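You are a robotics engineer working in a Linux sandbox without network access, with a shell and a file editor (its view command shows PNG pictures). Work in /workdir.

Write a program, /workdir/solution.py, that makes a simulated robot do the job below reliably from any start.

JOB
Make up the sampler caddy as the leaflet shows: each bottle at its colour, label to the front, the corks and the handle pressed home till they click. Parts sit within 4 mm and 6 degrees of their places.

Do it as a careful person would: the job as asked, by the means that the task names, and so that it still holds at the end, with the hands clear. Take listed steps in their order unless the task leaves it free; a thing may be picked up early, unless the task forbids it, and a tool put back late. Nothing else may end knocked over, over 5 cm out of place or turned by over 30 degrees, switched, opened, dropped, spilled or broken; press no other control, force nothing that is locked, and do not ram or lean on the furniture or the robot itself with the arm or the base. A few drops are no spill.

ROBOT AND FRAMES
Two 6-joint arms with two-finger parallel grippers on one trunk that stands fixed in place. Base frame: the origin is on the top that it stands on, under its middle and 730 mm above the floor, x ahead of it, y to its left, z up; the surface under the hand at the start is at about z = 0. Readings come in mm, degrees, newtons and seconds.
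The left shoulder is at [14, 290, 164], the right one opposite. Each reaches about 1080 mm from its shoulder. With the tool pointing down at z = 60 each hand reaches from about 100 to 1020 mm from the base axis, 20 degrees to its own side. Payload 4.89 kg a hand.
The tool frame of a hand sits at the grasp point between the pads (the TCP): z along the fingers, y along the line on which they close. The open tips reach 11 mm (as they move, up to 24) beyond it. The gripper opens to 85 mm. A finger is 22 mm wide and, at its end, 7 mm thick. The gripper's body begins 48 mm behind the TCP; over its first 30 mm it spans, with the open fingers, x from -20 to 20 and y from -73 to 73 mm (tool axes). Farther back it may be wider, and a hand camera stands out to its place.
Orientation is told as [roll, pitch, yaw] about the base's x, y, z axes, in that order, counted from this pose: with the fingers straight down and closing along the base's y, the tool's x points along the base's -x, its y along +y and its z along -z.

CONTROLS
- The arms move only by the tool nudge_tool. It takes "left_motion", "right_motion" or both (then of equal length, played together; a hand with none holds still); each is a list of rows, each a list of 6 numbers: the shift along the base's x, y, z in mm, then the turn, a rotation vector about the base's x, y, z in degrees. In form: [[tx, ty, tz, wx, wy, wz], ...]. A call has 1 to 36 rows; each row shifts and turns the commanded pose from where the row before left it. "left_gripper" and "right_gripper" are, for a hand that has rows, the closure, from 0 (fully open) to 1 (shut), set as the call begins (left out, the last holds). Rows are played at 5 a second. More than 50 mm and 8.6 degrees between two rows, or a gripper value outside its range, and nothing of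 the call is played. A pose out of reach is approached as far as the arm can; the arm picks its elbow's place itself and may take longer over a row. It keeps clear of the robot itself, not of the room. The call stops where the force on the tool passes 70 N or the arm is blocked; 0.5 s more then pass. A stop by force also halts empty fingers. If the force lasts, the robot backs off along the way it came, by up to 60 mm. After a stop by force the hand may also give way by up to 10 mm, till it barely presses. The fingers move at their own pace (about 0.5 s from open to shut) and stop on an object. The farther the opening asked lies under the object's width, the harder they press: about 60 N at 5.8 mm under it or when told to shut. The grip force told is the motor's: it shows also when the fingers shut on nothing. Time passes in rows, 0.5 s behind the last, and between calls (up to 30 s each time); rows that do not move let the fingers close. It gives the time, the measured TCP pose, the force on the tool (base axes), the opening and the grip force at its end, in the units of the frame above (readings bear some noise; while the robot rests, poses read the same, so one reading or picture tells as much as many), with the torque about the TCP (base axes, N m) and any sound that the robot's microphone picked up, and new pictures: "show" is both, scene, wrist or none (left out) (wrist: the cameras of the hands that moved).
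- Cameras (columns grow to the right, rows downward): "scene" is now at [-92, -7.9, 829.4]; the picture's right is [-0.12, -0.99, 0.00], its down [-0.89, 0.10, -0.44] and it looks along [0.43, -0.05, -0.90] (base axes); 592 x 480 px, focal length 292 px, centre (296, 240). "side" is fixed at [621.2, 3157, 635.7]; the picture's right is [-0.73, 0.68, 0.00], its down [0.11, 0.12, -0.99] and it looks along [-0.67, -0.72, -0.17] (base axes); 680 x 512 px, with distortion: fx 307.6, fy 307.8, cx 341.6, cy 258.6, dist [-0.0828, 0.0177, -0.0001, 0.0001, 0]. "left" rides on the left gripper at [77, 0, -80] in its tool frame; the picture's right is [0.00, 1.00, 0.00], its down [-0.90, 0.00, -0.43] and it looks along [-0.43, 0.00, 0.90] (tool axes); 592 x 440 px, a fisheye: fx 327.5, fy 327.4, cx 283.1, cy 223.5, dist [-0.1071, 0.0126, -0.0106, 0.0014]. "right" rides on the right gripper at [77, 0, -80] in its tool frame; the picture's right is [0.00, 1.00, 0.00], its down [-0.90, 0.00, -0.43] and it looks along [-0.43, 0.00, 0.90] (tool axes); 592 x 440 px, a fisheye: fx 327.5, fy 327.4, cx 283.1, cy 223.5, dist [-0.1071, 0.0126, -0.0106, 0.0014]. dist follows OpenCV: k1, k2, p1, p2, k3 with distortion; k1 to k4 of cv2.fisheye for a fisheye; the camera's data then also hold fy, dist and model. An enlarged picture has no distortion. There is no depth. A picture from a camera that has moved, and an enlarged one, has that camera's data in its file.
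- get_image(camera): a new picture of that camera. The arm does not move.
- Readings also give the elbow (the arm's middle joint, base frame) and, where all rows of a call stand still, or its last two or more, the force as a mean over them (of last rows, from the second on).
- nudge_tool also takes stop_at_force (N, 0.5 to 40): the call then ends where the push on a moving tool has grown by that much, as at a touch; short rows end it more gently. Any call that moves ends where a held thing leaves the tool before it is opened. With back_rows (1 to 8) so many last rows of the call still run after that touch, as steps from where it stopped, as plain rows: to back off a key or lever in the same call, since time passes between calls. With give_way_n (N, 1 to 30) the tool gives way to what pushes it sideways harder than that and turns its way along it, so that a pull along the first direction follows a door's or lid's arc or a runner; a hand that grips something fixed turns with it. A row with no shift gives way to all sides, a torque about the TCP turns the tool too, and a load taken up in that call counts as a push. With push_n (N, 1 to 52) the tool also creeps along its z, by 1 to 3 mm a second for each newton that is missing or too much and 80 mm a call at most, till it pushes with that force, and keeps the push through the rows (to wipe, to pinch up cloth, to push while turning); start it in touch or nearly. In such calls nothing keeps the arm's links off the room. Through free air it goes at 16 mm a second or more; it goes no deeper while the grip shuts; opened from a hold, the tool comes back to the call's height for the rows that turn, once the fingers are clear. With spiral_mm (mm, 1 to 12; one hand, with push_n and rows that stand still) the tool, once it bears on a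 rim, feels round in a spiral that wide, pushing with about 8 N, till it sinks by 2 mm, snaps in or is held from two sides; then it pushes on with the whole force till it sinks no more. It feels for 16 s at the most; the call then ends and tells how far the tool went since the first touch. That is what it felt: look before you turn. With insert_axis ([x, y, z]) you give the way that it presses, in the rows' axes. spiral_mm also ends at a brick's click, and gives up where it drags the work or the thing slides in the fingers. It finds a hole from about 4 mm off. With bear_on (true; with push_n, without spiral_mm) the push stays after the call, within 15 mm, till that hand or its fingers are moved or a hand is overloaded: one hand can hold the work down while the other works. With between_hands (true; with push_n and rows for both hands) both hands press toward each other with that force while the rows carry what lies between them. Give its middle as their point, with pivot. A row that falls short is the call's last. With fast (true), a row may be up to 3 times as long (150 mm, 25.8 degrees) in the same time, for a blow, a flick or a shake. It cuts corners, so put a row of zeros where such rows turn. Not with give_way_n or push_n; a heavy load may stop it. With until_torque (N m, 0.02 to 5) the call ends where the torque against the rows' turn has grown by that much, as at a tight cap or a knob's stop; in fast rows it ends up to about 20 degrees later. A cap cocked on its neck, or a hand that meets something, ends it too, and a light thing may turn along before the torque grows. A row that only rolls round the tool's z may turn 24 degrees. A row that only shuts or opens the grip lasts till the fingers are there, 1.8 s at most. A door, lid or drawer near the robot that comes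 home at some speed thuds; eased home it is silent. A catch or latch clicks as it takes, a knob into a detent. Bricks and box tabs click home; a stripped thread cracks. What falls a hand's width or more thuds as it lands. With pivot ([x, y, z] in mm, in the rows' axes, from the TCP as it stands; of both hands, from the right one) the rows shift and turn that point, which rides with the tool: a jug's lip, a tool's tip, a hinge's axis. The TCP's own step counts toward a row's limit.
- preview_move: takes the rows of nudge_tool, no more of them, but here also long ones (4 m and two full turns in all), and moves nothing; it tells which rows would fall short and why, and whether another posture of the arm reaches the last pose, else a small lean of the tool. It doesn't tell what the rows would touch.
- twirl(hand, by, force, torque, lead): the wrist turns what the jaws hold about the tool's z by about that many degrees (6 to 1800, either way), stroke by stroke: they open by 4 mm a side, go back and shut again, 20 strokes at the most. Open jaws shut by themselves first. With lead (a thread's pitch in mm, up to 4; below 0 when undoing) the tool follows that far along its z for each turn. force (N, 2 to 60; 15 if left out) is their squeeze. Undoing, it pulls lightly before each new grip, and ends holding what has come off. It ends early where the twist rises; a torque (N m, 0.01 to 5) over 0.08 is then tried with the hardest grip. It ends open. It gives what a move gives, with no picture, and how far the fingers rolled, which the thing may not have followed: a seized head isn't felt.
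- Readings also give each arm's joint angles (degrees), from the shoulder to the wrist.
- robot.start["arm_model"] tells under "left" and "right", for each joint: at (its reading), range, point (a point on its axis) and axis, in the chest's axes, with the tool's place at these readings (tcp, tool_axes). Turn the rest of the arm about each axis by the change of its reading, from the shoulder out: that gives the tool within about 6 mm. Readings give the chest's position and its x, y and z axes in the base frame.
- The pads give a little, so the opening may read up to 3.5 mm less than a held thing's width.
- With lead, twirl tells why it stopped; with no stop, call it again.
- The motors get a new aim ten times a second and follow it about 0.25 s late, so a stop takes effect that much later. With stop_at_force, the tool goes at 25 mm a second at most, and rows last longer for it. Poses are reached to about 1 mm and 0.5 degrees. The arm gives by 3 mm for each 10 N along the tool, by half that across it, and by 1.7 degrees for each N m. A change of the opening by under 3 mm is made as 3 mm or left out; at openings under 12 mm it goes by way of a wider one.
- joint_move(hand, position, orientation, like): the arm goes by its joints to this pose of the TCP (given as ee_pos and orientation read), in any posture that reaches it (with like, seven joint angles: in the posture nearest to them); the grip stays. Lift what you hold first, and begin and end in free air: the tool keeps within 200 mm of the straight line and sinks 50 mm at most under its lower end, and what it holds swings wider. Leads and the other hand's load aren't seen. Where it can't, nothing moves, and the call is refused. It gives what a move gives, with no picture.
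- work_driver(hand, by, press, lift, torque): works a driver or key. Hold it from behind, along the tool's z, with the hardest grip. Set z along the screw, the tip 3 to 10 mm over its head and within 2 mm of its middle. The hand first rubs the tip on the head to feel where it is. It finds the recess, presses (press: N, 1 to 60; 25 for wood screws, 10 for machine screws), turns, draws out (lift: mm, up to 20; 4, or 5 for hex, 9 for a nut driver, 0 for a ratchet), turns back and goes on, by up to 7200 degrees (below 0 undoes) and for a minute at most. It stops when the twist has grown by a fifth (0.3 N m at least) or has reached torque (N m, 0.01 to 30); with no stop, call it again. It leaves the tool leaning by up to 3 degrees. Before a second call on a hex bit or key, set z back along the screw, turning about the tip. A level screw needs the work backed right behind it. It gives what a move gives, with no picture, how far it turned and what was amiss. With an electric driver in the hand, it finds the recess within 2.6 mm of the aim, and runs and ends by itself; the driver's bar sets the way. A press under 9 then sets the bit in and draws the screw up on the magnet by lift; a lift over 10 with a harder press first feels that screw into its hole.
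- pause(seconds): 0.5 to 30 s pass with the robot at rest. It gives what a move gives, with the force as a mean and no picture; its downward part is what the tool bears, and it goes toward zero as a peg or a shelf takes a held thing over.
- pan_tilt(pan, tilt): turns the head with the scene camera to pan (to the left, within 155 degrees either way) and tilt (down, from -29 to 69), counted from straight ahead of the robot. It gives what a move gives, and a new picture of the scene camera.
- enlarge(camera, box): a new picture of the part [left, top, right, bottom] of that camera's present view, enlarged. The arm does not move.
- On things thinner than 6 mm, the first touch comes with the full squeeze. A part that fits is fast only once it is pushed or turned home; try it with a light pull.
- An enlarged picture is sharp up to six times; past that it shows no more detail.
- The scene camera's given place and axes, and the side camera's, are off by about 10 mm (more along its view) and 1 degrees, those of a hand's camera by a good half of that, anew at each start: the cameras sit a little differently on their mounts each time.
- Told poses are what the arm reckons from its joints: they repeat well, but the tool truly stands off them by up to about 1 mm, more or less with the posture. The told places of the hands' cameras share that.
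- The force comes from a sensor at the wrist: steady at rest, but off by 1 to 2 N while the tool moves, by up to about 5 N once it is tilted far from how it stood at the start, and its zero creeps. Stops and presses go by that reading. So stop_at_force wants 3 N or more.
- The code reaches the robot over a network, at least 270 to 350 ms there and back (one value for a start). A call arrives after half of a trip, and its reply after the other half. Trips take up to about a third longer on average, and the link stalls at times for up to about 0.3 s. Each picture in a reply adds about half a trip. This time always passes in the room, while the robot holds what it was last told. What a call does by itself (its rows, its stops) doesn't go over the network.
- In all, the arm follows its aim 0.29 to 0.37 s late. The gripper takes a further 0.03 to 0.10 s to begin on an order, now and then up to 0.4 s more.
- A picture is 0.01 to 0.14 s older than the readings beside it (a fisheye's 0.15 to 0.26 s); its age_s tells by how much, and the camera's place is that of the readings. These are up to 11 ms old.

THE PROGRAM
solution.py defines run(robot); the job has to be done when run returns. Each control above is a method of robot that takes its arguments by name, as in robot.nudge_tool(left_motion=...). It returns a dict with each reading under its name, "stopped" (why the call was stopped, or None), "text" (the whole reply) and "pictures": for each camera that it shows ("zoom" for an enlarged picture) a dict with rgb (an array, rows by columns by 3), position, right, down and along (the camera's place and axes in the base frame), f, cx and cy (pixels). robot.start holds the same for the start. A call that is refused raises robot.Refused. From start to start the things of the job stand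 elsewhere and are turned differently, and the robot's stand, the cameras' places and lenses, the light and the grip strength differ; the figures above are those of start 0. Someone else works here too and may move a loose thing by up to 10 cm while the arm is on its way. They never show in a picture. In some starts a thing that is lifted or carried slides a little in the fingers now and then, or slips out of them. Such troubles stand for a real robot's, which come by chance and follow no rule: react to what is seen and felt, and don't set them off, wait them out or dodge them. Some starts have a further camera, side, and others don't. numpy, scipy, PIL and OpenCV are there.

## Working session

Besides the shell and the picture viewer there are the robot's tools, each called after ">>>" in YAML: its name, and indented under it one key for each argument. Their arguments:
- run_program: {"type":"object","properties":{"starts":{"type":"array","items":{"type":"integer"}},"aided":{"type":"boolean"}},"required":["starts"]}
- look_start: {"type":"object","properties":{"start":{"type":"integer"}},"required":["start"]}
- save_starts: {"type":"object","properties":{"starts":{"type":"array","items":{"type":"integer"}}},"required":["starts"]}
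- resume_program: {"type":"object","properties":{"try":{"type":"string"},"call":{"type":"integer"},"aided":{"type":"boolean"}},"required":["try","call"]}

Start 0 reads:
clock: 0.0
left_ee_pos: [551.4, 103.3, 291.5]
left_orientation: [0.0, 0.0, 0.0]
left_wrist_force: [0.0, 0.0, 0.0]
left_moment: [0.0, 0.0, 0.0]
left_width: 85.0
left_grip_force: 0.0
left_joint angles: [19.5, 10.9, 0.0, 86.1, 97.0, 90.0, 19.6]
left_elbow: [132.9, 386.9, 581.0]
right_ee_pos: [600.7, -422.5, 372.5]
right_orientation: [-0.1, 0.0, 0.0]
right_wrist_force: [0.0, 0.0, 0.0]
right_moment: [0.0, 0.0, 0.0]
right_width: 85.0
right_grip_force: 0.0
right_joint angles: [-14.6, 4.4, 0.0, 81.7, 86.2, 90.1, -14.6]
right_elbow: [93.0, -421.0, 587.9]
chest position: [0.0, 0.0, 164.0]
chest axes: [[1.0, 0.0, 0.0], [0.0, 1.0, 0.0], [0.0, 0.0, 1.0]]
head pan, tilt: [-6.6, 64.1]
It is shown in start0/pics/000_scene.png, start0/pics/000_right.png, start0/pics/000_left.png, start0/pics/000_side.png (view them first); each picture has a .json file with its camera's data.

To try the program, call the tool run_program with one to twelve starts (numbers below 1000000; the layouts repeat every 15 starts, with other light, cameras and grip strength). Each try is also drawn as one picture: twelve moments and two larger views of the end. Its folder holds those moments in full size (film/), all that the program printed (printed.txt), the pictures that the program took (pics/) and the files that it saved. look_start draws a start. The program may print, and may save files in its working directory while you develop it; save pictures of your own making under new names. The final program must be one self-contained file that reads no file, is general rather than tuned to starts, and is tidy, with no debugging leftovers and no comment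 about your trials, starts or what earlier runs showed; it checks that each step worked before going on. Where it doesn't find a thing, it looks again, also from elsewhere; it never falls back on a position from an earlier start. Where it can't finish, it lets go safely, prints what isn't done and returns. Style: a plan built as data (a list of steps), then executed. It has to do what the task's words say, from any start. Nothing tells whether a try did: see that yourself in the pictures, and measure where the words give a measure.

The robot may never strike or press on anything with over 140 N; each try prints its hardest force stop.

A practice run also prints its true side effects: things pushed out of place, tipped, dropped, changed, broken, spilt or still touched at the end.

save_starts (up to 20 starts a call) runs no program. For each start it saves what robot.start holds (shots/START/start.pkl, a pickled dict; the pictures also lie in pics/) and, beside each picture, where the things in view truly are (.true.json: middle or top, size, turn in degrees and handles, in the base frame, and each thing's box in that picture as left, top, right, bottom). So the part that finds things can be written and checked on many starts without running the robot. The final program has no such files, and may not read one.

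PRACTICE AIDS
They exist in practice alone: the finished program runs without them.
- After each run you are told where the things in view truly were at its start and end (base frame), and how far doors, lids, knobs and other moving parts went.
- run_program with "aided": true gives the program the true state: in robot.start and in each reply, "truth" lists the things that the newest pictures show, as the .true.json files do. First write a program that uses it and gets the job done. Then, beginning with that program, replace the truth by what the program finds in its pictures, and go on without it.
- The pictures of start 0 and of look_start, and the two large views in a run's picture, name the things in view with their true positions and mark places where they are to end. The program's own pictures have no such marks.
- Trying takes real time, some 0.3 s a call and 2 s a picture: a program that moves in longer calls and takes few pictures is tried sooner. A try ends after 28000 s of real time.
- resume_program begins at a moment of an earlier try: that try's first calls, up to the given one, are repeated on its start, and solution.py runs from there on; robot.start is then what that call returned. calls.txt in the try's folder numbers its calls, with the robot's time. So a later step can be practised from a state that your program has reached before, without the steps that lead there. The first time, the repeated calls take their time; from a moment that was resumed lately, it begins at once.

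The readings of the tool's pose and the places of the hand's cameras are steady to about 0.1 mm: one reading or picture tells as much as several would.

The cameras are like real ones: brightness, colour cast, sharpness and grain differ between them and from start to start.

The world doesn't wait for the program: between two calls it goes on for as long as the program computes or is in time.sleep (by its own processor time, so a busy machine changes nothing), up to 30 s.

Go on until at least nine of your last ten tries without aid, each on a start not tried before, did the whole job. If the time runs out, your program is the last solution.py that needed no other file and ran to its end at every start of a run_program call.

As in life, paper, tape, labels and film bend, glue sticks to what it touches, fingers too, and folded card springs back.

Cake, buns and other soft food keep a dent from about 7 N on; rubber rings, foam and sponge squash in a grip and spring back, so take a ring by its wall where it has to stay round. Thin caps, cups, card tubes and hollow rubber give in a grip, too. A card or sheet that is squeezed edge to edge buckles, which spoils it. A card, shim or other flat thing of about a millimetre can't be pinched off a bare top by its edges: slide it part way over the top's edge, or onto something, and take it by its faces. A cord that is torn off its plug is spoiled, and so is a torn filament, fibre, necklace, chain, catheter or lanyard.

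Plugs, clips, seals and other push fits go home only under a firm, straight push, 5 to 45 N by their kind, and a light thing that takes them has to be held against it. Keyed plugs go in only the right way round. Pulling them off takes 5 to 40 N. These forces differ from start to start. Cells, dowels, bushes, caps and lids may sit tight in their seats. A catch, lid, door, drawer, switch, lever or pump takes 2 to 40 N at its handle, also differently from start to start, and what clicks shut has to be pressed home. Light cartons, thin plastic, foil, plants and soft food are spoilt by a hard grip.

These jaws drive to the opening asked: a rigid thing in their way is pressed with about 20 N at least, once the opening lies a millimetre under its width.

```bash
cd /workdir; ls -laR . | head -50; for f in start0/pics/*.json; do echo $f; cat $f; echo; done; nproc; free -g; python3 -V; python3 -c "import cv2, scipy, numpy; print(cv2.__version__, scipy.__version__, numpy.__version__)"
```

```text
.:
total 16
drwxr-xr-x  4 agent agent 4096 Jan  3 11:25 .
drwxr-xr-x 22 root  root  4096 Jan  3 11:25 ..
drwxr-xr-x  2 agent agent 4096 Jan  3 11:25 pics
drwxr-xr-x  3 agent agent 4096 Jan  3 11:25 start0

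./pics:
total 8
drwxr-xr-x 2 agent agent 4096 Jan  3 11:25 .
drwxr-xr-x 4 agent agent 4096 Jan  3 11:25 ..

./start0:
total 12
drwxr-xr-x 3 agent agent 4096 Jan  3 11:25 .
drwxr-xr-x 4 agent agent 4096 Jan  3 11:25 ..
drwxr-xr-x 2 agent agent 4096 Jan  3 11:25 pics

./start0/pics:
total 1716
drwxr-xr-x 2 agent agent   4096 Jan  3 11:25 .
drwxr-xr-x 3 agent agent   4096 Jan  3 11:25 ..
-rw-r--r-- 1 agent agent    267 Jan  1  1970 000_left.json
-rw-r--r-- 1 agent agent 370529 Jan  1  1970 000_left.png
-rw-r--r-- 1 agent agent    269 Jan  1  1970 000_right.json
-rw-r--r-- 1 agent agent 380633 Jan  1  1970 000_right.png
-rw-r--r-- 1 agent agent    193 Jan  1  1970 000_scene.json
-rw-r--r-- 1 agent agent 438820 Jan  1  1970 000_scene.png
-rw-r--r-- 1 agent agent    275 Jan  1  1970 000_side.json
-rw-r--r-- 1 agent agent 532760 Jan  1  1970 000_side.png
start0/pics/000_left.json
{"position": [474.7, 104.2, 372.5], "right": [0.0002, 1.0, -0.0001], "down": [0.9029, -0.0002, 0.43], "along": [0.43, -0.0002, -0.9029], "f": 327.5, "cx": 283.1, "cy": 223.5, "fy": 327.4, "dist": [-0.1071, 0.0126, -0.0106, 0.0014], "model": "fisheye", "age_s": 0.229}
start0/pics/000_right.json
{"position": [524.8, -422.7, 452.5], "right": [0.0009, 1.0, -0.0016], "down": [0.9024, -0.0, 0.4308], "along": [0.4308, -0.0018, -0.9024], "f": 327.5, "cx": 283.1, "cy": 223.5, "fy": 327.4, "dist": [-0.1071, 0.0126, -0.0106, 0.0014], "model": "fisheye", "age_s": 0.189}
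start0/pics/000_scene.json
{"position": [-92.0, -7.9, 829.4], "right": [-0.1151, -0.9934, 0.0], "down": [-0.8935, 0.1035, -0.437], "along": [0.434, -0.0503, -0.8995], "f": 291.6, "cx": 296.0, "cy": 240.0, "age_s": 0.044}
start0/pics/000_side.json
{"position": [621.2, 3157.0, 635.7], "right": [-0.7293, 0.6842, 0.0], "down": [0.1131, 0.1206, -0.9862], "along": [-0.6748, -0.7192, -0.1653], "f": 307.6, "cx": 341.6, "cy": 258.6, "fy": 307.8, "dist": [-0.0828, 0.0177, -0.0001, 0.0001, 0], "model": "radial", "age_s": 0.073}
2
               total        used        free      shared  buff/cache   available
Mem:               3           0           3           0           0           3
Swap:              0           0           0
Python 3.13.15
4.12.0 1.16.1 2.3.5
```

View /workdir/start0/pics/000_scene.png

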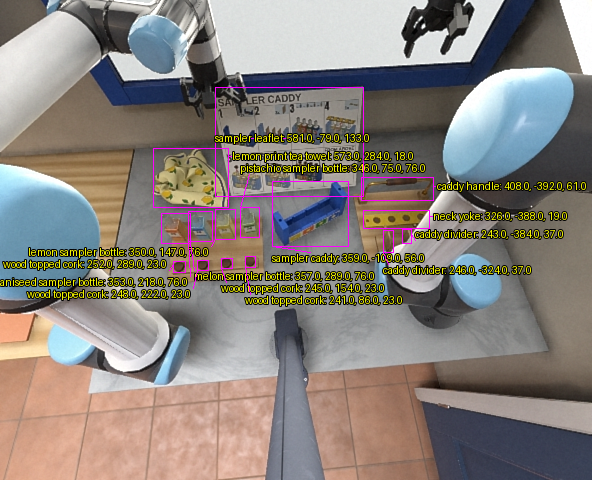

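View /workdir/start0/pics/000_right.png

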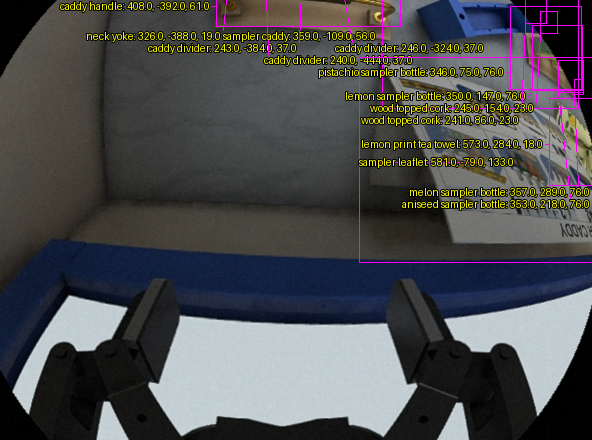

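View /workdir/start0/pics/000_left.png

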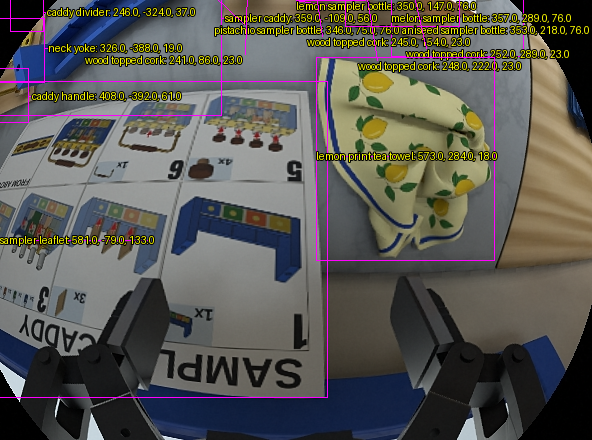

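View /workdir/start0/pics/000_side.png

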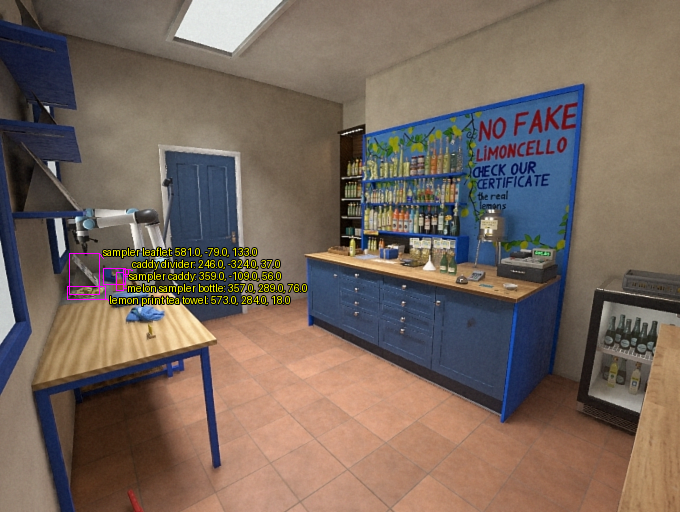

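>>> save_starts:
  starts: [0,1,2,3,4,5,6,7,8,9,10,11,12,13,14]

```text
shots/0: start.pkl, pics/000_scene.true.json, pics/000_right.true.json, pics/000_left.true.json, pics/000_side.true.json
shots/1: start.pkl, pics/000_scene.true.json, pics/000_right.true.json, pics/000_left.true.json, pics/000_side.true.json
shots/2: start.pkl, pics/000_scene.true.json, pics/000_right.true.json, pics/000_left.true.json, pics/000_side.true.json
shots/3: start.pkl, pics/000_scene.true.json, pics/000_right.true.json, pics/000_left.true.json
shots/4: start.pkl, pics/000_scene.true.json, pics/000_right.true.json, pics/000_left.true.json, pics/000_side.true.json
shots/5: start.pkl, pics/000_scene.true.json, pics/000_right.true.json, pics/000_left.true.json, pics/000_side.true.json
shots/6: start.pkl, pics/000_scene.true.json, pics/000_right.true.json, pics/000_left.true.json
shots/7: start.pkl, pics/000_scene.true.json, pics/000_right.true.json, pics/000_left.true.json, pics/000_side.true.json
shots/8: start.pkl, pics/000_scene.true.json, pics/000_right.true.json, pics/000_left.true.json, pics/000_side.true.json
shots/9: start.pkl, pics/000_scene.true.json, pics/000_right.true.json, pics/000_left.true.json, pics/000_side.true.json
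shots/10: start.pkl, pics/000_scene.true.json, pics/000_right.true.json, pics/000_left.true.json, pics/000_side.true.json
shots/11: start.pkl, pics/000_scene.true.json, pics/000_right.true.json, pics/000_left.true.json, pics/000_side.true.json
shots/12: start.pkl, pics/000_scene.true.json, pics/000_right.true.json, pics/000_left.true.json, pics/000_side.true.json
shots/13: start.pkl, pics/000_scene.true.json, pics/000_right.true.json, pics/000_left.true.json, pics/000_side.true.json
shots/14: start.pkl, pics/000_scene.true.json, pics/000_right.true.json, pics/000_left.true.json, pics/000_side.true.json
```

```bash
cd /workdir; cat > solution.py <<'EOF'
import pickle
def run(robot):
    s = robot.start
    for k,v in s.items():
        if k not in ('pictures',): print(k, v)
    print([m for m in dir(robot) if not m.startswith('_')])
    r = robot.enlarge(camera='scene', box=[210,80,370,200])
    print(r['text'])
    print({k:v for k,v in r['pictures']['zoom'].items() if k!='rgb'}, r['pictures']['zoom']['rgb'].shape)
    for box in ([210,85,290,150],[285,85,365,150],[215,135,295,200],[285,135,365,200],[265,175,360,255],[155,195,270,285],[350,165,450,255]):
        r = robot.enlarge(camera='scene', box=box)
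EOF
```

```text
(no output)
```

>>> run_program:
  starts: [0]
  aided: true

```text
start 0: the program ran to its end; ended at 5 s after 8 calls; force stops 0; side effects: none; picture: runs/002_start0/film.png
truly, at the start (base frame, mm): sampler caddy middle [359.0, -109.0, 56.0], turned -66.0 degrees; caddy divider middle [246.0, -324.0, 37.0], turned -93.0 degrees; caddy divider middle [243.0, -384.0, 37.0], turned -93.0 degrees; caddy divider middle [240.0, -444.0, 37.0], turned -93.0 degrees; lemon sampler bottle middle [350.0, 147.0, 76.0], turned -91.0 degrees; melon sampler bottle middle [357.0, 289.0, 76.0], turned -99.0 degrees; pistachio sampler bottle middle [346.0, 75.0, 76.0], turned -87.0 degrees; aniseed sampler bottle middle [353.0, 218.0, 76.0], turned -95.0 degrees; neck yoke middle [326.0, -388.0, 19.0], turned -93.0 degrees; wood topped cork middle [245.0, 154.0, 23.0], turned -93.0 degrees; wood topped cork middle [252.0, 289.0, 23.0], turned -93.0 degrees; wood topped cork middle [241.0, 86.0, 23.0], turned -93.0 degrees; wood topped cork middle [248.0, 222.0, 23.0], turned -93.0 degrees; caddy handle middle [408.0, -392.0, 61.0], turned -93.0 degrees; sampler leaflet middle [581.0, -79.0, 133.0], turned -92.0 degrees; lemon print tea towel middle [573.0, 284.0, 18.0], its own corners [[666.0, 299.0, 1.0], [541.0, 397.0, 1.0], [508.0, 147.0, 1.0], [712.0, 265.0, 1.0]], 31% lying open
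truly, at the end (base frame, mm): sampler caddy middle [359.0, -109.0, 56.0], turned -66.0 degrees; caddy divider middle [246.0, -324.0, 37.0], turned -93.0 degrees; caddy divider middle [243.0, -384.0, 37.0], turned -93.0 degrees; caddy divider middle [240.0, -444.0, 37.0], turned -93.0 degrees; lemon sampler bottle middle [350.0, 147.0, 76.0], turned -91.0 degrees; melon sampler bottle middle [357.0, 289.0, 76.0], turned -99.0 degrees; pistachio sampler bottle middle [346.0, 75.0, 76.0], turned -87.0 degrees; aniseed sampler bottle middle [353.0, 218.0, 76.0], turned -95.0 degrees; neck yoke middle [326.0, -388.0, 19.0], turned -93.0 degrees; wood topped cork middle [245.0, 154.0, 23.0], turned -93.0 degrees; wood topped cork middle [252.0, 289.0, 23.0], turned -93.0 degrees; wood topped cork middle [241.0, 86.0, 23.0], turned -93.0 degrees; wood topped cork middle [248.0, 222.0, 23.0], turned -93.0 degrees; caddy handle middle [408.0, -392.0, 61.0], turned -93.0 degrees; sampler leaflet middle [581.0, -79.0, 133.0], turned -92.0 degrees; lemon print tea towel middle [573.0, 284.0, 18.0], its own corners [[666.0, 299.0, 1.0], [541.0, 397.0, 1.0], [508.0, 147.0, 1.0], [712.0, 265.0, 1.0]], 31% lying open
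0], 'yaw': -93.0, 'tilt': 0, 'foot_top_z': [9.0, 36.0]}, {'name': 'wood topped cork', 'centre': [248.0, 222.0, 23.0], 'size': [29.0, 29.0, 27.0], 'yaw': -93.0, 'tilt': 0, 'foot_top_z': [9.0, 36.0]}, {'name': 'caddy handle', 'centre': [408.0, -392.0, 61.0], 'size': [217.0, 20.0, 105.0], 'yaw': -93.0, 'tilt': 0, 'foot_top_z': [9.0, 113.0]}, {'name': 'sampler leaflet', 'centre': [581.0, -79.0, 133.0], 'size': [420.0, 193.0, 265.0], 'yaw': -92.0, 'tilt': 0, 'foot_top_z': [0.0, 265.0]}, {'name': 'lemon print tea towel', 'centre': [573.0, 284.0, 18.0], 'corners': [[452.0, 151.0, 1.0], [700.0, 234.0, 14.0], [680.0, 328.0, 19.0], [541.0, 397.0, 1.0]], 'top_z': 66.0, 'own_corners': [[666.0, 299.0, 1.0], [541.0, 397.0, 1.0], [508.0, 147.0, 1.0], [712.0, 265.0, 1.0]], 'lies_open': 0.31}]
arm_model {'left': {'at': [19.54, 10.87, 0.0, 86.14, 97.0, 90.0, 19.55], 'range': [[-170.0, 170.0], [-95.0, 112.0], [0.0, 0.0], [2.0, 164.0], [-66.0, 273.0], [-170.0, 170.0], [-175.0, 175.0]], 'point': [[60.0, 420.0, 0.0], [13.9, 289.9, 0.0], [13.9, 289.9, 0.0], [133.2, 386.6, 417.4], [499.8, 256.5, 369.6], [457.4, 136.8, 369.6], [551.6, 103.4, 269.6]], 'axis': [[0.0, 0.0, -1.0], [0.3344, 0.9424, 0.0], [0.0, 0.0, 0.0], [0.3344, 0.9424, 0.0], [-0.3344, -0.9424, 0.0], [0.9424, -0.3344, -0.0001], [0.0001, 0.0, 1.0]], 'slides': [False, False, False, False, False, False, False], 'tcp': [551.6, 103.4, 127.5], 'tool_axes': [[-1.0, -0.0003, 0.0001], [-0.0003, 1.0, 0.0], [-0.0001, 0.0, -1.0]]}, 'right': {'at': [-14.59, 4.4, 0.0, 81.71, 86.19, 90.08, -14.55], 'range': [[-170.0, 170.0], [-95.0, 112.0], [0.0, 0.0], [2.0, 164.0], [-66.0, 273.0], [-170.0, 170.0], [-175.0, 175.0]], 'point': [[60.0, -420.0, 0.0], [94.8, -286.4, 0.0], [94.8, -286.4, 0.0], [93.3, -421.4, 423.8], [471.8, -519.9, 450.3], [503.8, -397.0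, 450.3], [600.7, -422.4, 350.5]], 'axis': [[0.0, 0.0, 1.0], [0.2518, 0.9678, 0.0], [0.0, 0.0, 0.0], [0.2518, 0.9678, 0.0], [-0.2518, -0.9678, 0.0], [-0.9678, 0.2518, -0.0012], [0.0008, -0.0016, -1.0]], 'slides': [False, False, False, False, False, False, False], 'tcp': [600.8, -422.6, 208.4], 'tool_axes': [[-1.0, 0.0006, -0.0008], [0.0006, 1.0, -0.0016], [0.0008, -0.0016, -1.0]]}}
['Refused', 'start']
3.70 times; it has an f, cx and cy of its own
{'position': array([-92. ,  -7.9, 829.4]), 'right': array([-0.1151, -0.9934,  0.    ]), 'down': array([-0.8935,  0.1035, -0.437 ]), 'along': array([ 0.4341, -0.0503, -0.8995]), 'f': 1079.1, 'cx': 318.2, 'cy': 610.0, 'age_s': 0.018} (480, 592, 3)
```

```bash
cd /workdir; ls -R runs | head -60; cat runs/002_start0/printed.txt | head -c 6000; cat shots/0/pics/000_scene.true.json
```

```text
runs:
002_start0

runs/002_start0:
calls.txt
film
film.png
pics
printed.txt
solution.py

runs/002_start0/film:
00_0s.png
01_0s.png
02_0s.png
03_0s.png
04_0s.png
05_0s.png
06_5s.png
07_5s.png
08_5s.png
09_5s.png
10_5s.png
11_5s.png

runs/002_start0/pics:
000_left.json
000_left.png
000_right.json
000_right.png
000_scene.json
000_scene.png
000_side.json
000_side.png
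001_zoom.json
001_zoom.png
002_zoom.json
002_zoom.png
003_zoom.json
003_zoom.png
004_zoom.json
004_zoom.png
005_zoom.json
005_zoom.png
006_zoom.json
006_zoom.png
007_zoom.json
007_zoom.png
008_zoom.json
008_zoom.png
stopped None
text clock: 0.0
left_ee_pos: [551.4, 103.3, 291.5]
left_orientation: [0.0, 0.0, 0.0]
left_wrist_force: [0.0, 0.0, 0.0]
left_moment: [0.0, 0.0, 0.0]
left_width: 85.0
left_grip_force: 0.0
left_joint angles: [19.5, 10.9, 0.0, 86.1, 97.0, 90.0, 19.6]
left_elbow: [132.9, 386.9, 581.0]
right_ee_pos: [600.7, -422.5, 372.5]
right_orientation: [-0.1, 0.0, 0.0]
right_wrist_force: [0.0, 0.0, 0.0]
right_moment: [0.0, 0.0, 0.0]
right_width: 85.0
right_grip_force: 0.0
right_joint angles: [-14.6, 4.4, 0.0, 81.7, 86.2, 90.1, -14.6]
right_elbow: [93.0, -421.0, 587.9]
chest position: [0.0, 0.0, 164.0]
chest axes: [[1.0, 0.0, 0.0], [0.0, 1.0, 0.0], [0.0, 0.0, 1.0]]
head pan, tilt: [-6.6, 64.1]
clock 0.0
left_ee_pos [551.4, 103.3, 291.5]
left_orientation [0.0, 0.0, 0.0]
left_wrist_force [0.0, 0.0, 0.0]
left_moment [0.0, 0.0, 0.0]
left_width 85.0
left_grip_force 0.0
left_joint angles [19.5, 10.9, 0.0, 86.1, 97.0, 90.0, 19.6]
left_elbow [132.9, 386.9, 581.0]
right_ee_pos [600.7, -422.5, 372.5]
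right_orientation [-0.1, 0.0, 0.0]
right_wrist_force [0.0, 0.0, 0.0]
right_moment [0.0, 0.0, 0.0]
right_width 85.0
right_grip_force 0.0
right_joint angles [-14.6, 4.4, 0.0, 81.7, 86.2, 90.1, -14.6]
right_elbow [93.0, -421.0, 587.9]
chest position [0.0, 0.0, 164.0]
chest axes [[1.0, 0.0, 0.0], [0.0, 1.0, 0.0], [0.0, 0.0, 1.0]]
head pan, tilt [-6.6, 64.1]
truth [{'name': 'sampler caddy', 'centre': [359.0, -109.0, 56.0], 'size': [219.0, 60.0, 112.0], 'yaw': -66.0, 'tilt': 0, 'foot_top_z': [0.0, 112.0]}, {'name': 'caddy divider', 'centre': [246.0, -324.0, 37.0], 'size': [5.0, 48.0, 58.0], 'yaw': -93.0, 'tilt': 0, 'foot_top_z': [8.0, 66.0]}, {'name': 'caddy divider', 'centre': [243.0, -384.0, 37.0], 'size': [5.0, 48.0, 58.0], 'yaw': -93.0, 'tilt': 0, 'foot_top_z': [8.0, 66.0]}, {'name': 'caddy divider', 'centre': [240.0, -444.0, 37.0], 'size': [5.0, 48.0, 58.0], 'yaw': -93.0, 'tilt': 0, 'foot_top_z': [8.0, 66.0]}, {'name': 'lemon sampler bottle', 'centre': [350.0, 147.0, 76.0], 'size': [40.0, 40.0, 135.0], 'yaw': -91.0, 'tilt': 0, 'foot_top_z': [8.0, 143.0]}, {'name': 'melon sampler bottle', 'centre': [357.0, 289.0, 76.0], 'size': [40.0, 40.0, 135.0], 'yaw': -99.0, 'tilt': 0, 'foot_top_z': [8.0, 143.0]}, {'name': 'pistachio sampler bottle', 'centre': [346.0, 75.0, 76.0], 'size': [40.0, 40.0, 135.0], 'yaw': -87.0, 'tilt': 0, 'foot_top_z': [8.0, 143.0]}, {'name': 'aniseed sampler bottle', 'centre': [353.0, 218.0, 76.0], 'size': [40.0, 40.0, 135.0], 'yaw': -95.0, 'tilt': 0, 'foot_top_z': [8.0, 143.0]}, {'name': 'neck yoke', 'centre': [326.0, -388.0, 19.0], 'size': [219.0, 42.0, 6.0], 'yaw': -93.0, 'tilt': 0, 'foot_top_z': [16.0, 22.0]}, {'name': 'wood topped cork', 'centre': [245.0, 154.0, 23.0], 'size': [29.0, 29.0, 27.0], 'yaw': -93.0, 'tilt': 0, 'foot_top_z': [9.0, 36.0]}, {'name':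 'wood topped cork', 'centre': [252.0, 289.0, 23.0], 'size': [29.0, 29.0, 27.0], 'yaw': -93.0, 'tilt': 0, 'foot_top_z': [9.0, 36.0]}, {'name': 'wood topped cork', 'centre': [241.0, 86.0, 23.0], 'size': [29.0, 29.0, 27.0], 'yaw': -93.0, 'tilt': 0, 'foot_top_z': [9.0, 36.0]}, {'name': 'wood topped cork', 'centre': [248.0, 222.0, 23.0], 'size': [29.0, 29.0, 27.0], 'yaw': -93.0, 'tilt': 0, 'foot_top_z': [9.0, 36.0]}, {'name': 'caddy handle', 'centre': [408.0, -392.0, 61.0], 'size': [217.0, 20.0, 105.0], 'yaw': -93.0, 'tilt': 0, 'foot_top_z': [9.0, 113.0]}, {'name': 'sampler leaflet', 'centre': [581.0, -79.0, 133.0], 'size': [420.0, 193.0, 265.0], 'yaw': -92.0, 'tilt': 0, 'foot_top_z': [0.0, 265.0]}, {'name': 'lemon print tea towel', 'centre': [573.0, 284.0, 18.0], 'corners': [[452.0, 151.0, 1.0], [700.0, 234.0, 14.0], [680.0, 328.0, 19.0], [541.0, 397.0, 1.0]], 'top_z': 66.0, 'own_corners': [[666.0, 299.0, 1.0], [541.0, 397.0, 1.0], [508.0, 147.0, 1.0], [712.0, 265.0, 1.0]], 'lies_open': 0.31}]
arm_model {'left': {'at': [19.54, 10.87, 0.0, 86.14, 97.0, 90.0, 19.55], 'range': [[-170.0, 170.0], [-95.0, 112.0], [0.0, 0.0], [2.0, 164.0], [-66.0, 273.0], [-170.0, 170.0], [-175.0, 175.0]], 'point': [[60.0, 420.0, 0.0], [13.9, 289.9, 0.0], [13.9, 289.9, 0.0], [133.2, 386.6, 417.4], [499.8, 256.5, 369.6], [457.4, 136.8, 369.6], [551.6, 103.4, 269.6]], 'axis': [[0.0, 0.0, -1.0], [0.3344, 0.9424, 0.0], [0.0, 0.0, 0.0], [0.3344, 0.9424, 0.0], [-0.3344, -0.9424, 0.0], [0.9424, -0.3344, -0.0001], [0.0001, 0.0, 1.0]], 'slides': [False, False, False, False, False, False, False], 'tcp': [551.6, 103.4, 127.5], 'tool_axes': [[-1.0, -0.0003, 0.0001], [-0.0003, 1.0, 0.0], [-0.0001, 0.0, -1.0]]}, 'right': {'at': [-14.59, 4.4, 0.0, 81.71, 86.19, 90.08, -14.55], 'range': [[-170.0, 170.0], [-95.0,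 112.0], [0.0, 0.0], [2.0, 164.0], [-66.0, 273.0], [-170.0, 170.0], [-175.0, 175.0]], 'point': [[60.0, -420.0, 0.0], [94.8, -286.4, 0.0], [94.8, -286.4, 0.0], [93.3, -421.4, 423.8], [471.8, -519.9, 450.3], [503.8, -397.0, 450.3], [600.7, -422.4, 350.5]], 'axis': [[0.0, 0.0, 1.0], [0.2518, 0.9678, 0.0], [0.0, 0.0, 0.0], [0.2518, 0.9678, 0.0], [-0.2518, -0.9678, 0.0], [-0.9678, 0.2518, -0.0012], [0.0008, -0.0016, -1.0]], 'slides': [False, False, False, False, False, False, False], 'tcp': [600.8, -422.6, 208.4], 'tool_axes': [[-1.0, 0.0006, -0.0008], [0.0006, 1.0, -0.0016], [0.0008, -0.0016, -1.0]]}}
['Refused', 'start']
3.70 times; it has an f, cx and cy of its own
{'position': array([-92. ,  -7.9, 829.4]), 'right': array([-0.1151, -0.9934,  0.    ]), 'down': array([-0.8935,  0.1035, -0.437 ]), 'along': array([ 0.4341, -0.0503, -0.8995]), 'f': 1079.1, 'cx': 318.2, 'cy': 610.0, 'age_s': 0.018} (480, 592, 3)
{"time_s": 0.0, "things": [{"name": "sampler caddy", "centre": [359.0, -109.0, 56.0], "size": [219.0, 60.0, 112.0], "yaw": -66.0, "tilt": 0, "foot_top_z": [0.0, 112.0], "box": [272, 181, 348, 246]}, {"name": "caddy divider", "centre": [246.0, -324.0, 37.0], "size": [5.0, 48.0, 58.0], "yaw": -93.0, "tilt": 0, "foot_top_z": [8.0, 66.0], "box": [383, 230, 393, 252]}, {"name": "caddy divider", "centre": [243.0, -384.0, 37.0], "size": [5.0, 48.0, 58.0], "yaw": -93.0, "tilt": 0, "foot_top_z": [8.0, 66.0], "box": [402, 229, 411, 243]}, {"name": "caddy divider", "centre": [240.0, -444.0, 37.0], "size": [5.0, 48.0, 58.0], "yaw": -93.0, "tilt": 0, "foot_top_z": [8.0, 66.0]}, {"name": "lemon sampler bottle", "centre": [350.0, 147.0, 76.0], "size": [40.0, 40.0, 135.0], "yaw": -91.0, "tilt": 0, "foot_top_z": [8.0, 143.0], "box": [215, 209, 235, 239]}, {"name": "melon sampler bottle",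 "centre": [357.0, 289.0, 76.0], "size": [40.0, 40.0, 135.0], "yaw": -99.0, "tilt": 0, "foot_top_z": [8.0, 143.0], "box": [161, 213, 190, 243]}, {"name": "pistachio sampler bottle", "centre": [346.0, 75.0, 76.0], "size": [40.0, 40.0, 135.0], "yaw": -87.0, "tilt": 0, "foot_top_z": [8.0, 143.0], "box": [240, 207, 259, 237]}, {"name": "aniseed sampler bottle", "centre": [353.0, 218.0, 76.0], "size": [40.0, 40.0, 135.0], "yaw": -95.0, "tilt": 0, "foot_top_z": [8.0, 143.0], "box": [188, 211, 212, 241]}, {"name": "neck yoke", "centre": [326.0, -388.0, 19.0], "size": [219.0, 42.0, 6.0], "yaw": -93.0, "tilt": 0, "foot_top_z": [16.0, 22.0], "box": [363, 210, 429, 228]}, {"name": "wood topped cork", "centre": [245.0, 154.0, 23.0], "size": [29.0, 29.0, 27.0], "yaw": -93.0, "tilt": 0, "foot_top_z": [9.0, 36.0], "box": [221, 258, 232, 268]}, {"name": "wood topped cork", "centre": [252.0, 289.0, 23.0], "size": [29.0, 29.0, 27.0], "yaw": -93.0, "tilt": 0, "foot_top_z": [9.0, 36.0], "box": [173, 261, 185, 272]}, {"name": "wood topped cork", "centre": [241.0, 86.0, 23.0], "size": [29.0, 29.0, 27.0], "yaw": -93.0, "tilt": 0, "foot_top_z": [9.0, 36.0], "box": [245, 256, 255, 267]}, {"name": "wood topped cork", "centre": [248.0, 222.0, 23.0], "size": [29.0, 29.0, 27.0], "yaw": -93.0, "tilt": 0, "foot_top_z": [9.0, 36.0], "box": [197, 260, 208, 270]}, {"name": "caddy handle", "centre": [408.0, -392.0, 61.0], "size": [217.0, 20.0, 105.0], "yaw": -93.0, "tilt": 0, "foot_top_z": [9.0, 113.0], "box": [361, 177, 433, 200]}, {"name": "sampler leaflet", "centre": [581.0, -79.0, 133.0], "size": [420.0, 193.0, 265.0], "yaw": -92.0, "tilt": 0, "foot_top_z": [0.0, 265.0], "box": [215, 87, 363, 196]}, {"name": "lemon print tea towel", "centre": [573.0, 284.0, 18.0], "corners": [[452.0, 151.0, 1.0], [700.0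, 234.0, 14.0], [680.0, 328.0, 19.0], [541.0, 397.0, 1.0]], "top_z": 66.0, "own_corners": [[666.0, 299.0, 1.0], [541.0, 397.0, 1.0], [508.0, 147.0, 1.0], [712.0, 265.0, 1.0]], "lies_open": 0.31, "box": [153, 148, 228, 207]}]}
```

View /workdir/runs/002_start0/pics/001_zoom.png

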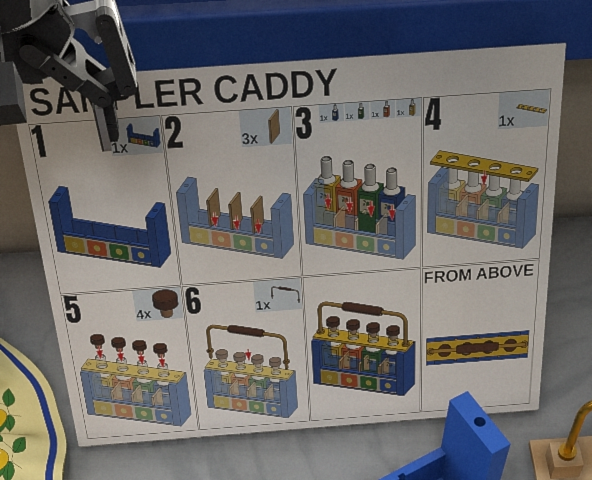

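```bash
cd /workdir; mkdir -p tmp; cat > mont.py <<'EOF'
import sys, cv2, numpy as np
def mont(files, out, cols=2, scale=1.0):
    ims=[cv2.imread(f) if isinstance(f,str) else f for f in files]
    ims=[cv2.resize(i,None,fx=scale,fy=scale,interpolation=cv2.INTER_AREA if scale<1 else cv2.INTER_CUBIC) for i in ims]
    h=max(i.shape[0] for i in ims); w=max(i.shape[1] for i in ims)
    rows=(len(ims)+cols-1)//cols
    M=np.zeros((rows*h,cols*w,3),np.uint8)
    for k,i in enumerate(ims):
        r,c=divmod(k,cols); M[r*h:r*h+i.shape[0],c*w:c*w+i.shape[1]]=i
    cv2.imwrite(out,M)
if __name__=='__main__':
    mont(sys.argv[4:],sys.argv[1],int(sys.argv[2]),float(sys.argv[3]))
EOF
P=runs/002_start0/pics; python3 mont.py tmp/a.png 2 1 $P/00{2,3,4,5}_zoom.png; python3 mont.py tmp/b.png 2 1 $P/00{6,7,8}_zoom.png
```

```text
(no output)
```

View /workdir/tmp/a.png

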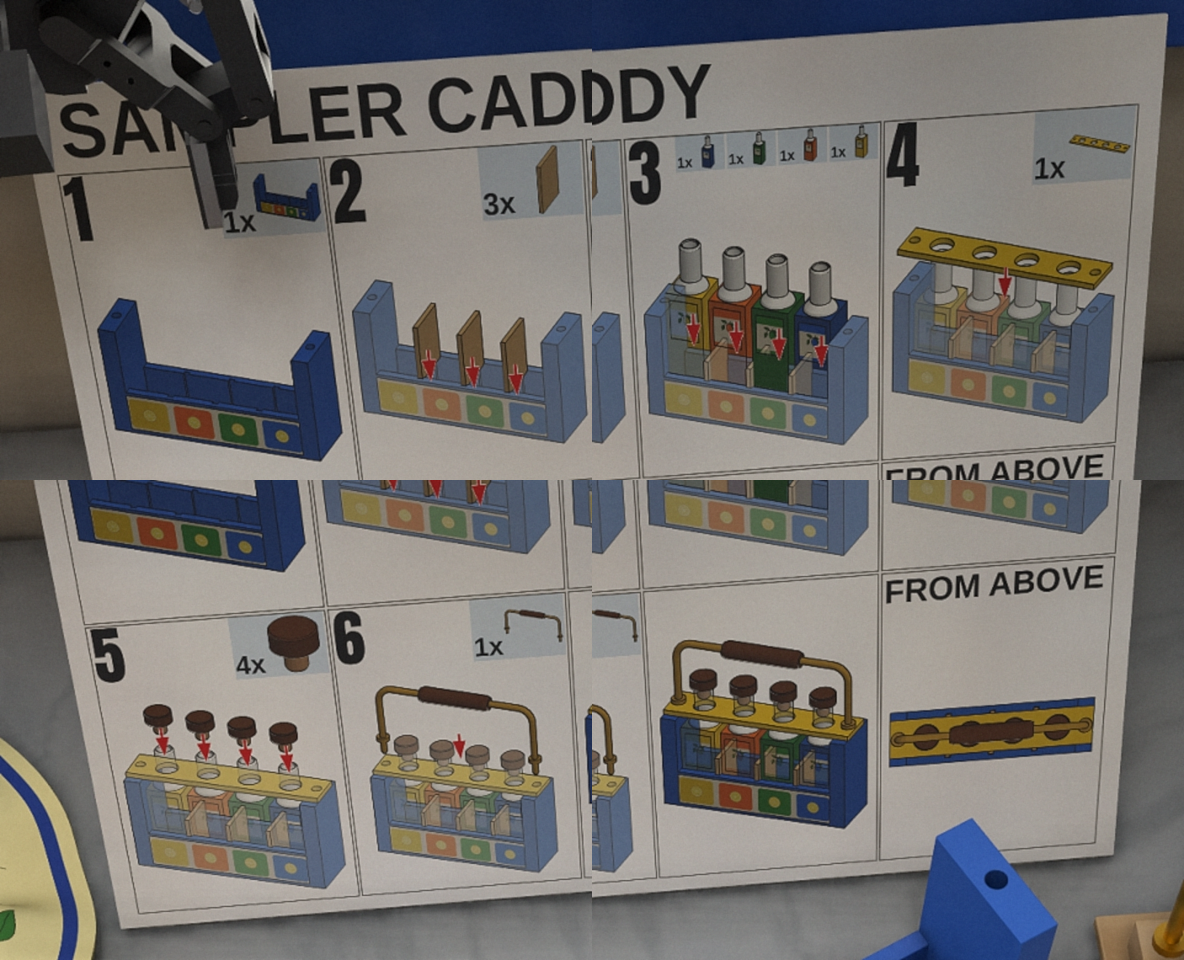

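View /workdir/tmp/b.png

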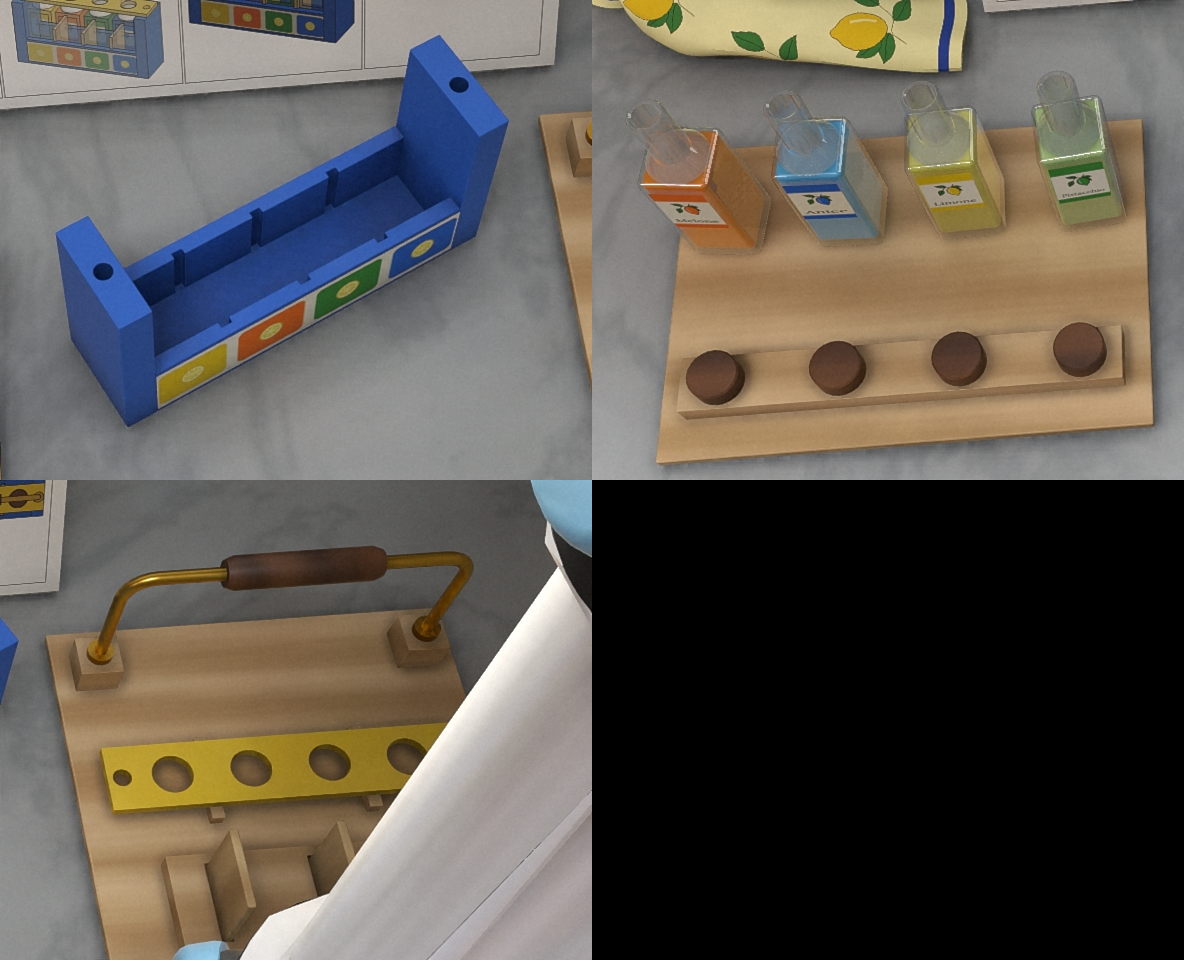

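```bash
cd /workdir; python3 - <<'EOF'
import pickle, json, cv2
from mont import mont
ims=[]
for s in range(15):
    st=pickle.load(open(f'shots/{s}/start.pkl','rb'))
    th={}
    things=json.load(open(f'shots/{s}/pics/000_scene.true.json'))['things']
    sc=st['pictures']['scene']
    print('== start',s,'L',st['left_ee_pos'],st['left_orientation'],'R',st['right_ee_pos'],st['right_orientation'],'head',st['head pan, tilt'],sc['position'],sc['f'],sc['rgb'].shape, 'chest', st['chest position'], st['arm_model']['left']['point'][0],st['arm_model']['right']['point'][0])
    for t in things:
        print('   ',t['name'],t['centre'],t.get('yaw'),t.get('size') if s<2 or t['name'] not in ('caddy divider','wood topped cork') and 'bottle' not in t['name'] else '')
    ims.append(cv2.cvtColor(sc['rgb'],cv2.COLOR_RGB2BGR))
mont(ims[:6],'tmp/a.png',3); mont(ims[6:12],'tmp/b.png',3); mont(ims[12:],'tmp/c.png',3)
EOF
```

```text
== start 0 L [551.4, 103.3, 291.5] [0.0, 0.0, 0.0] R [600.7, -422.5, 372.5] [-0.1, 0.0, 0.0] head [-6.6, 64.1] [-92.   -7.9 829.4] 291.6 (480, 592, 3) chest [0.0, 0.0, 164.0] [60.0, 420.0, 0.0] [60.0, -420.0, 0.0]
    sampler caddy [359.0, -109.0, 56.0] -66.0 [219.0, 60.0, 112.0]
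    caddy divider [246.0, -324.0, 37.0] -93.0 [5.0, 48.0, 58.0]
    caddy divider [243.0, -384.0, 37.0] -93.0 [5.0, 48.0, 58.0]
    caddy divider [240.0, -444.0, 37.0] -93.0 [5.0, 48.0, 58.0]
    lemon sampler bottle [350.0, 147.0, 76.0] -91.0 [40.0, 40.0, 135.0]
    melon sampler bottle [357.0, 289.0, 76.0] -99.0 [40.0, 40.0, 135.0]
    pistachio sampler bottle [346.0, 75.0, 76.0] -87.0 [40.0, 40.0, 135.0]
    aniseed sampler bottle [353.0, 218.0, 76.0] -95.0 [40.0, 40.0, 135.0]
    neck yoke [326.0, -388.0, 19.0] -93.0 [219.0, 42.0, 6.0]
    wood topped cork [245.0, 154.0, 23.0] -93.0 [29.0, 29.0, 27.0]
    wood topped cork [252.0, 289.0, 23.0] -93.0 [29.0, 29.0, 27.0]
    wood topped cork [241.0, 86.0, 23.0] -93.0 [29.0, 29.0, 27.0]
    wood topped cork [248.0, 222.0, 23.0] -93.0 [29.0, 29.0, 27.0]
    caddy handle [408.0, -392.0, 61.0] -93.0 [217.0, 20.0, 105.0]
    sampler leaflet [581.0, -79.0, 133.0] -92.0 [420.0, 193.0, 265.0]
    lemon print tea towel [573.0, 284.0, 18.0] None NoneTraceback (most recent call last):
  File "<stdin>", line 9, in <module>
KeyError: 'head pan, tilt'
```

View /workdir/tmp/a.png

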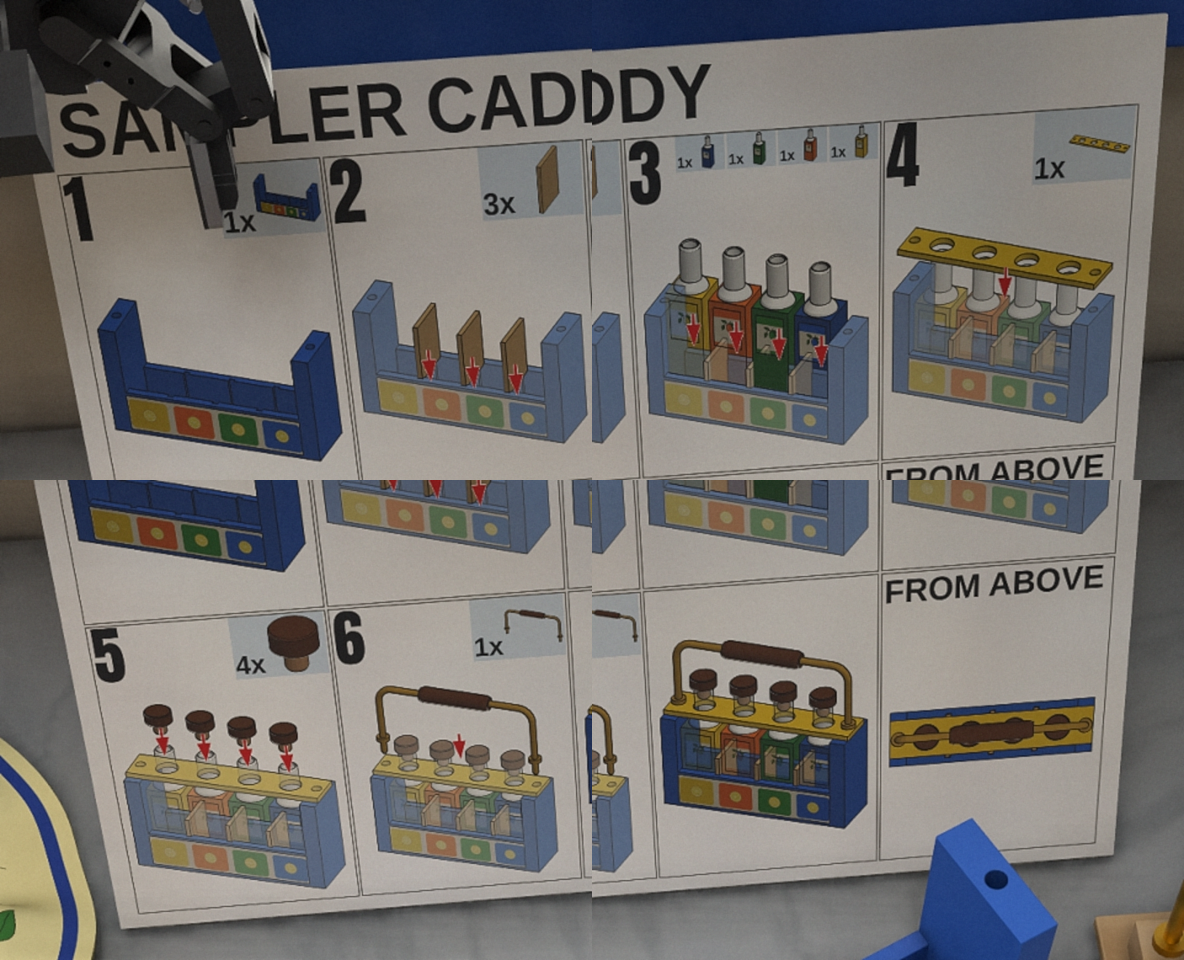

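View /workdir/tmp/b.png

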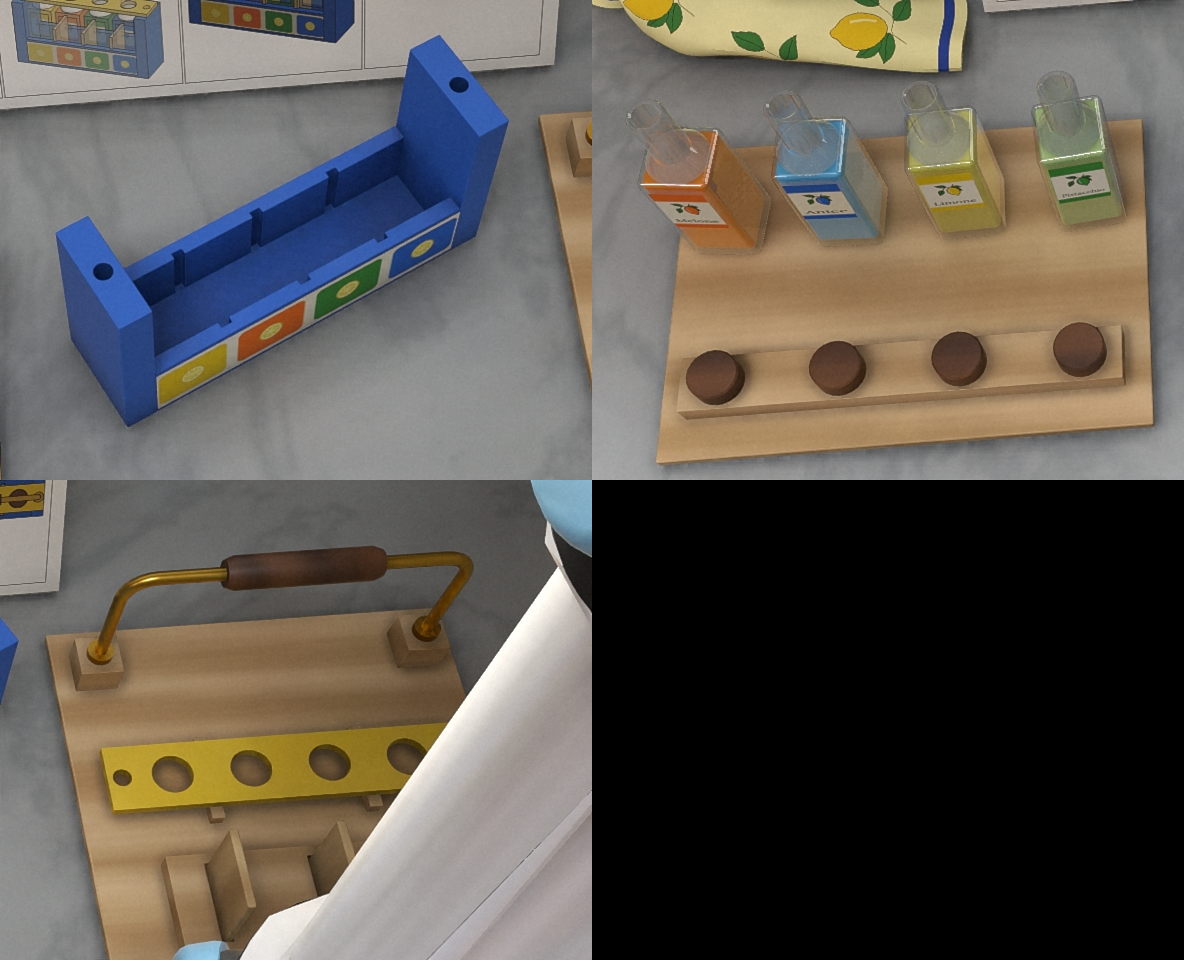

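View /workdir/tmp/c.png

```text
The path /workdir/tmp/c.png does not exist. Please provide a valid path.
```

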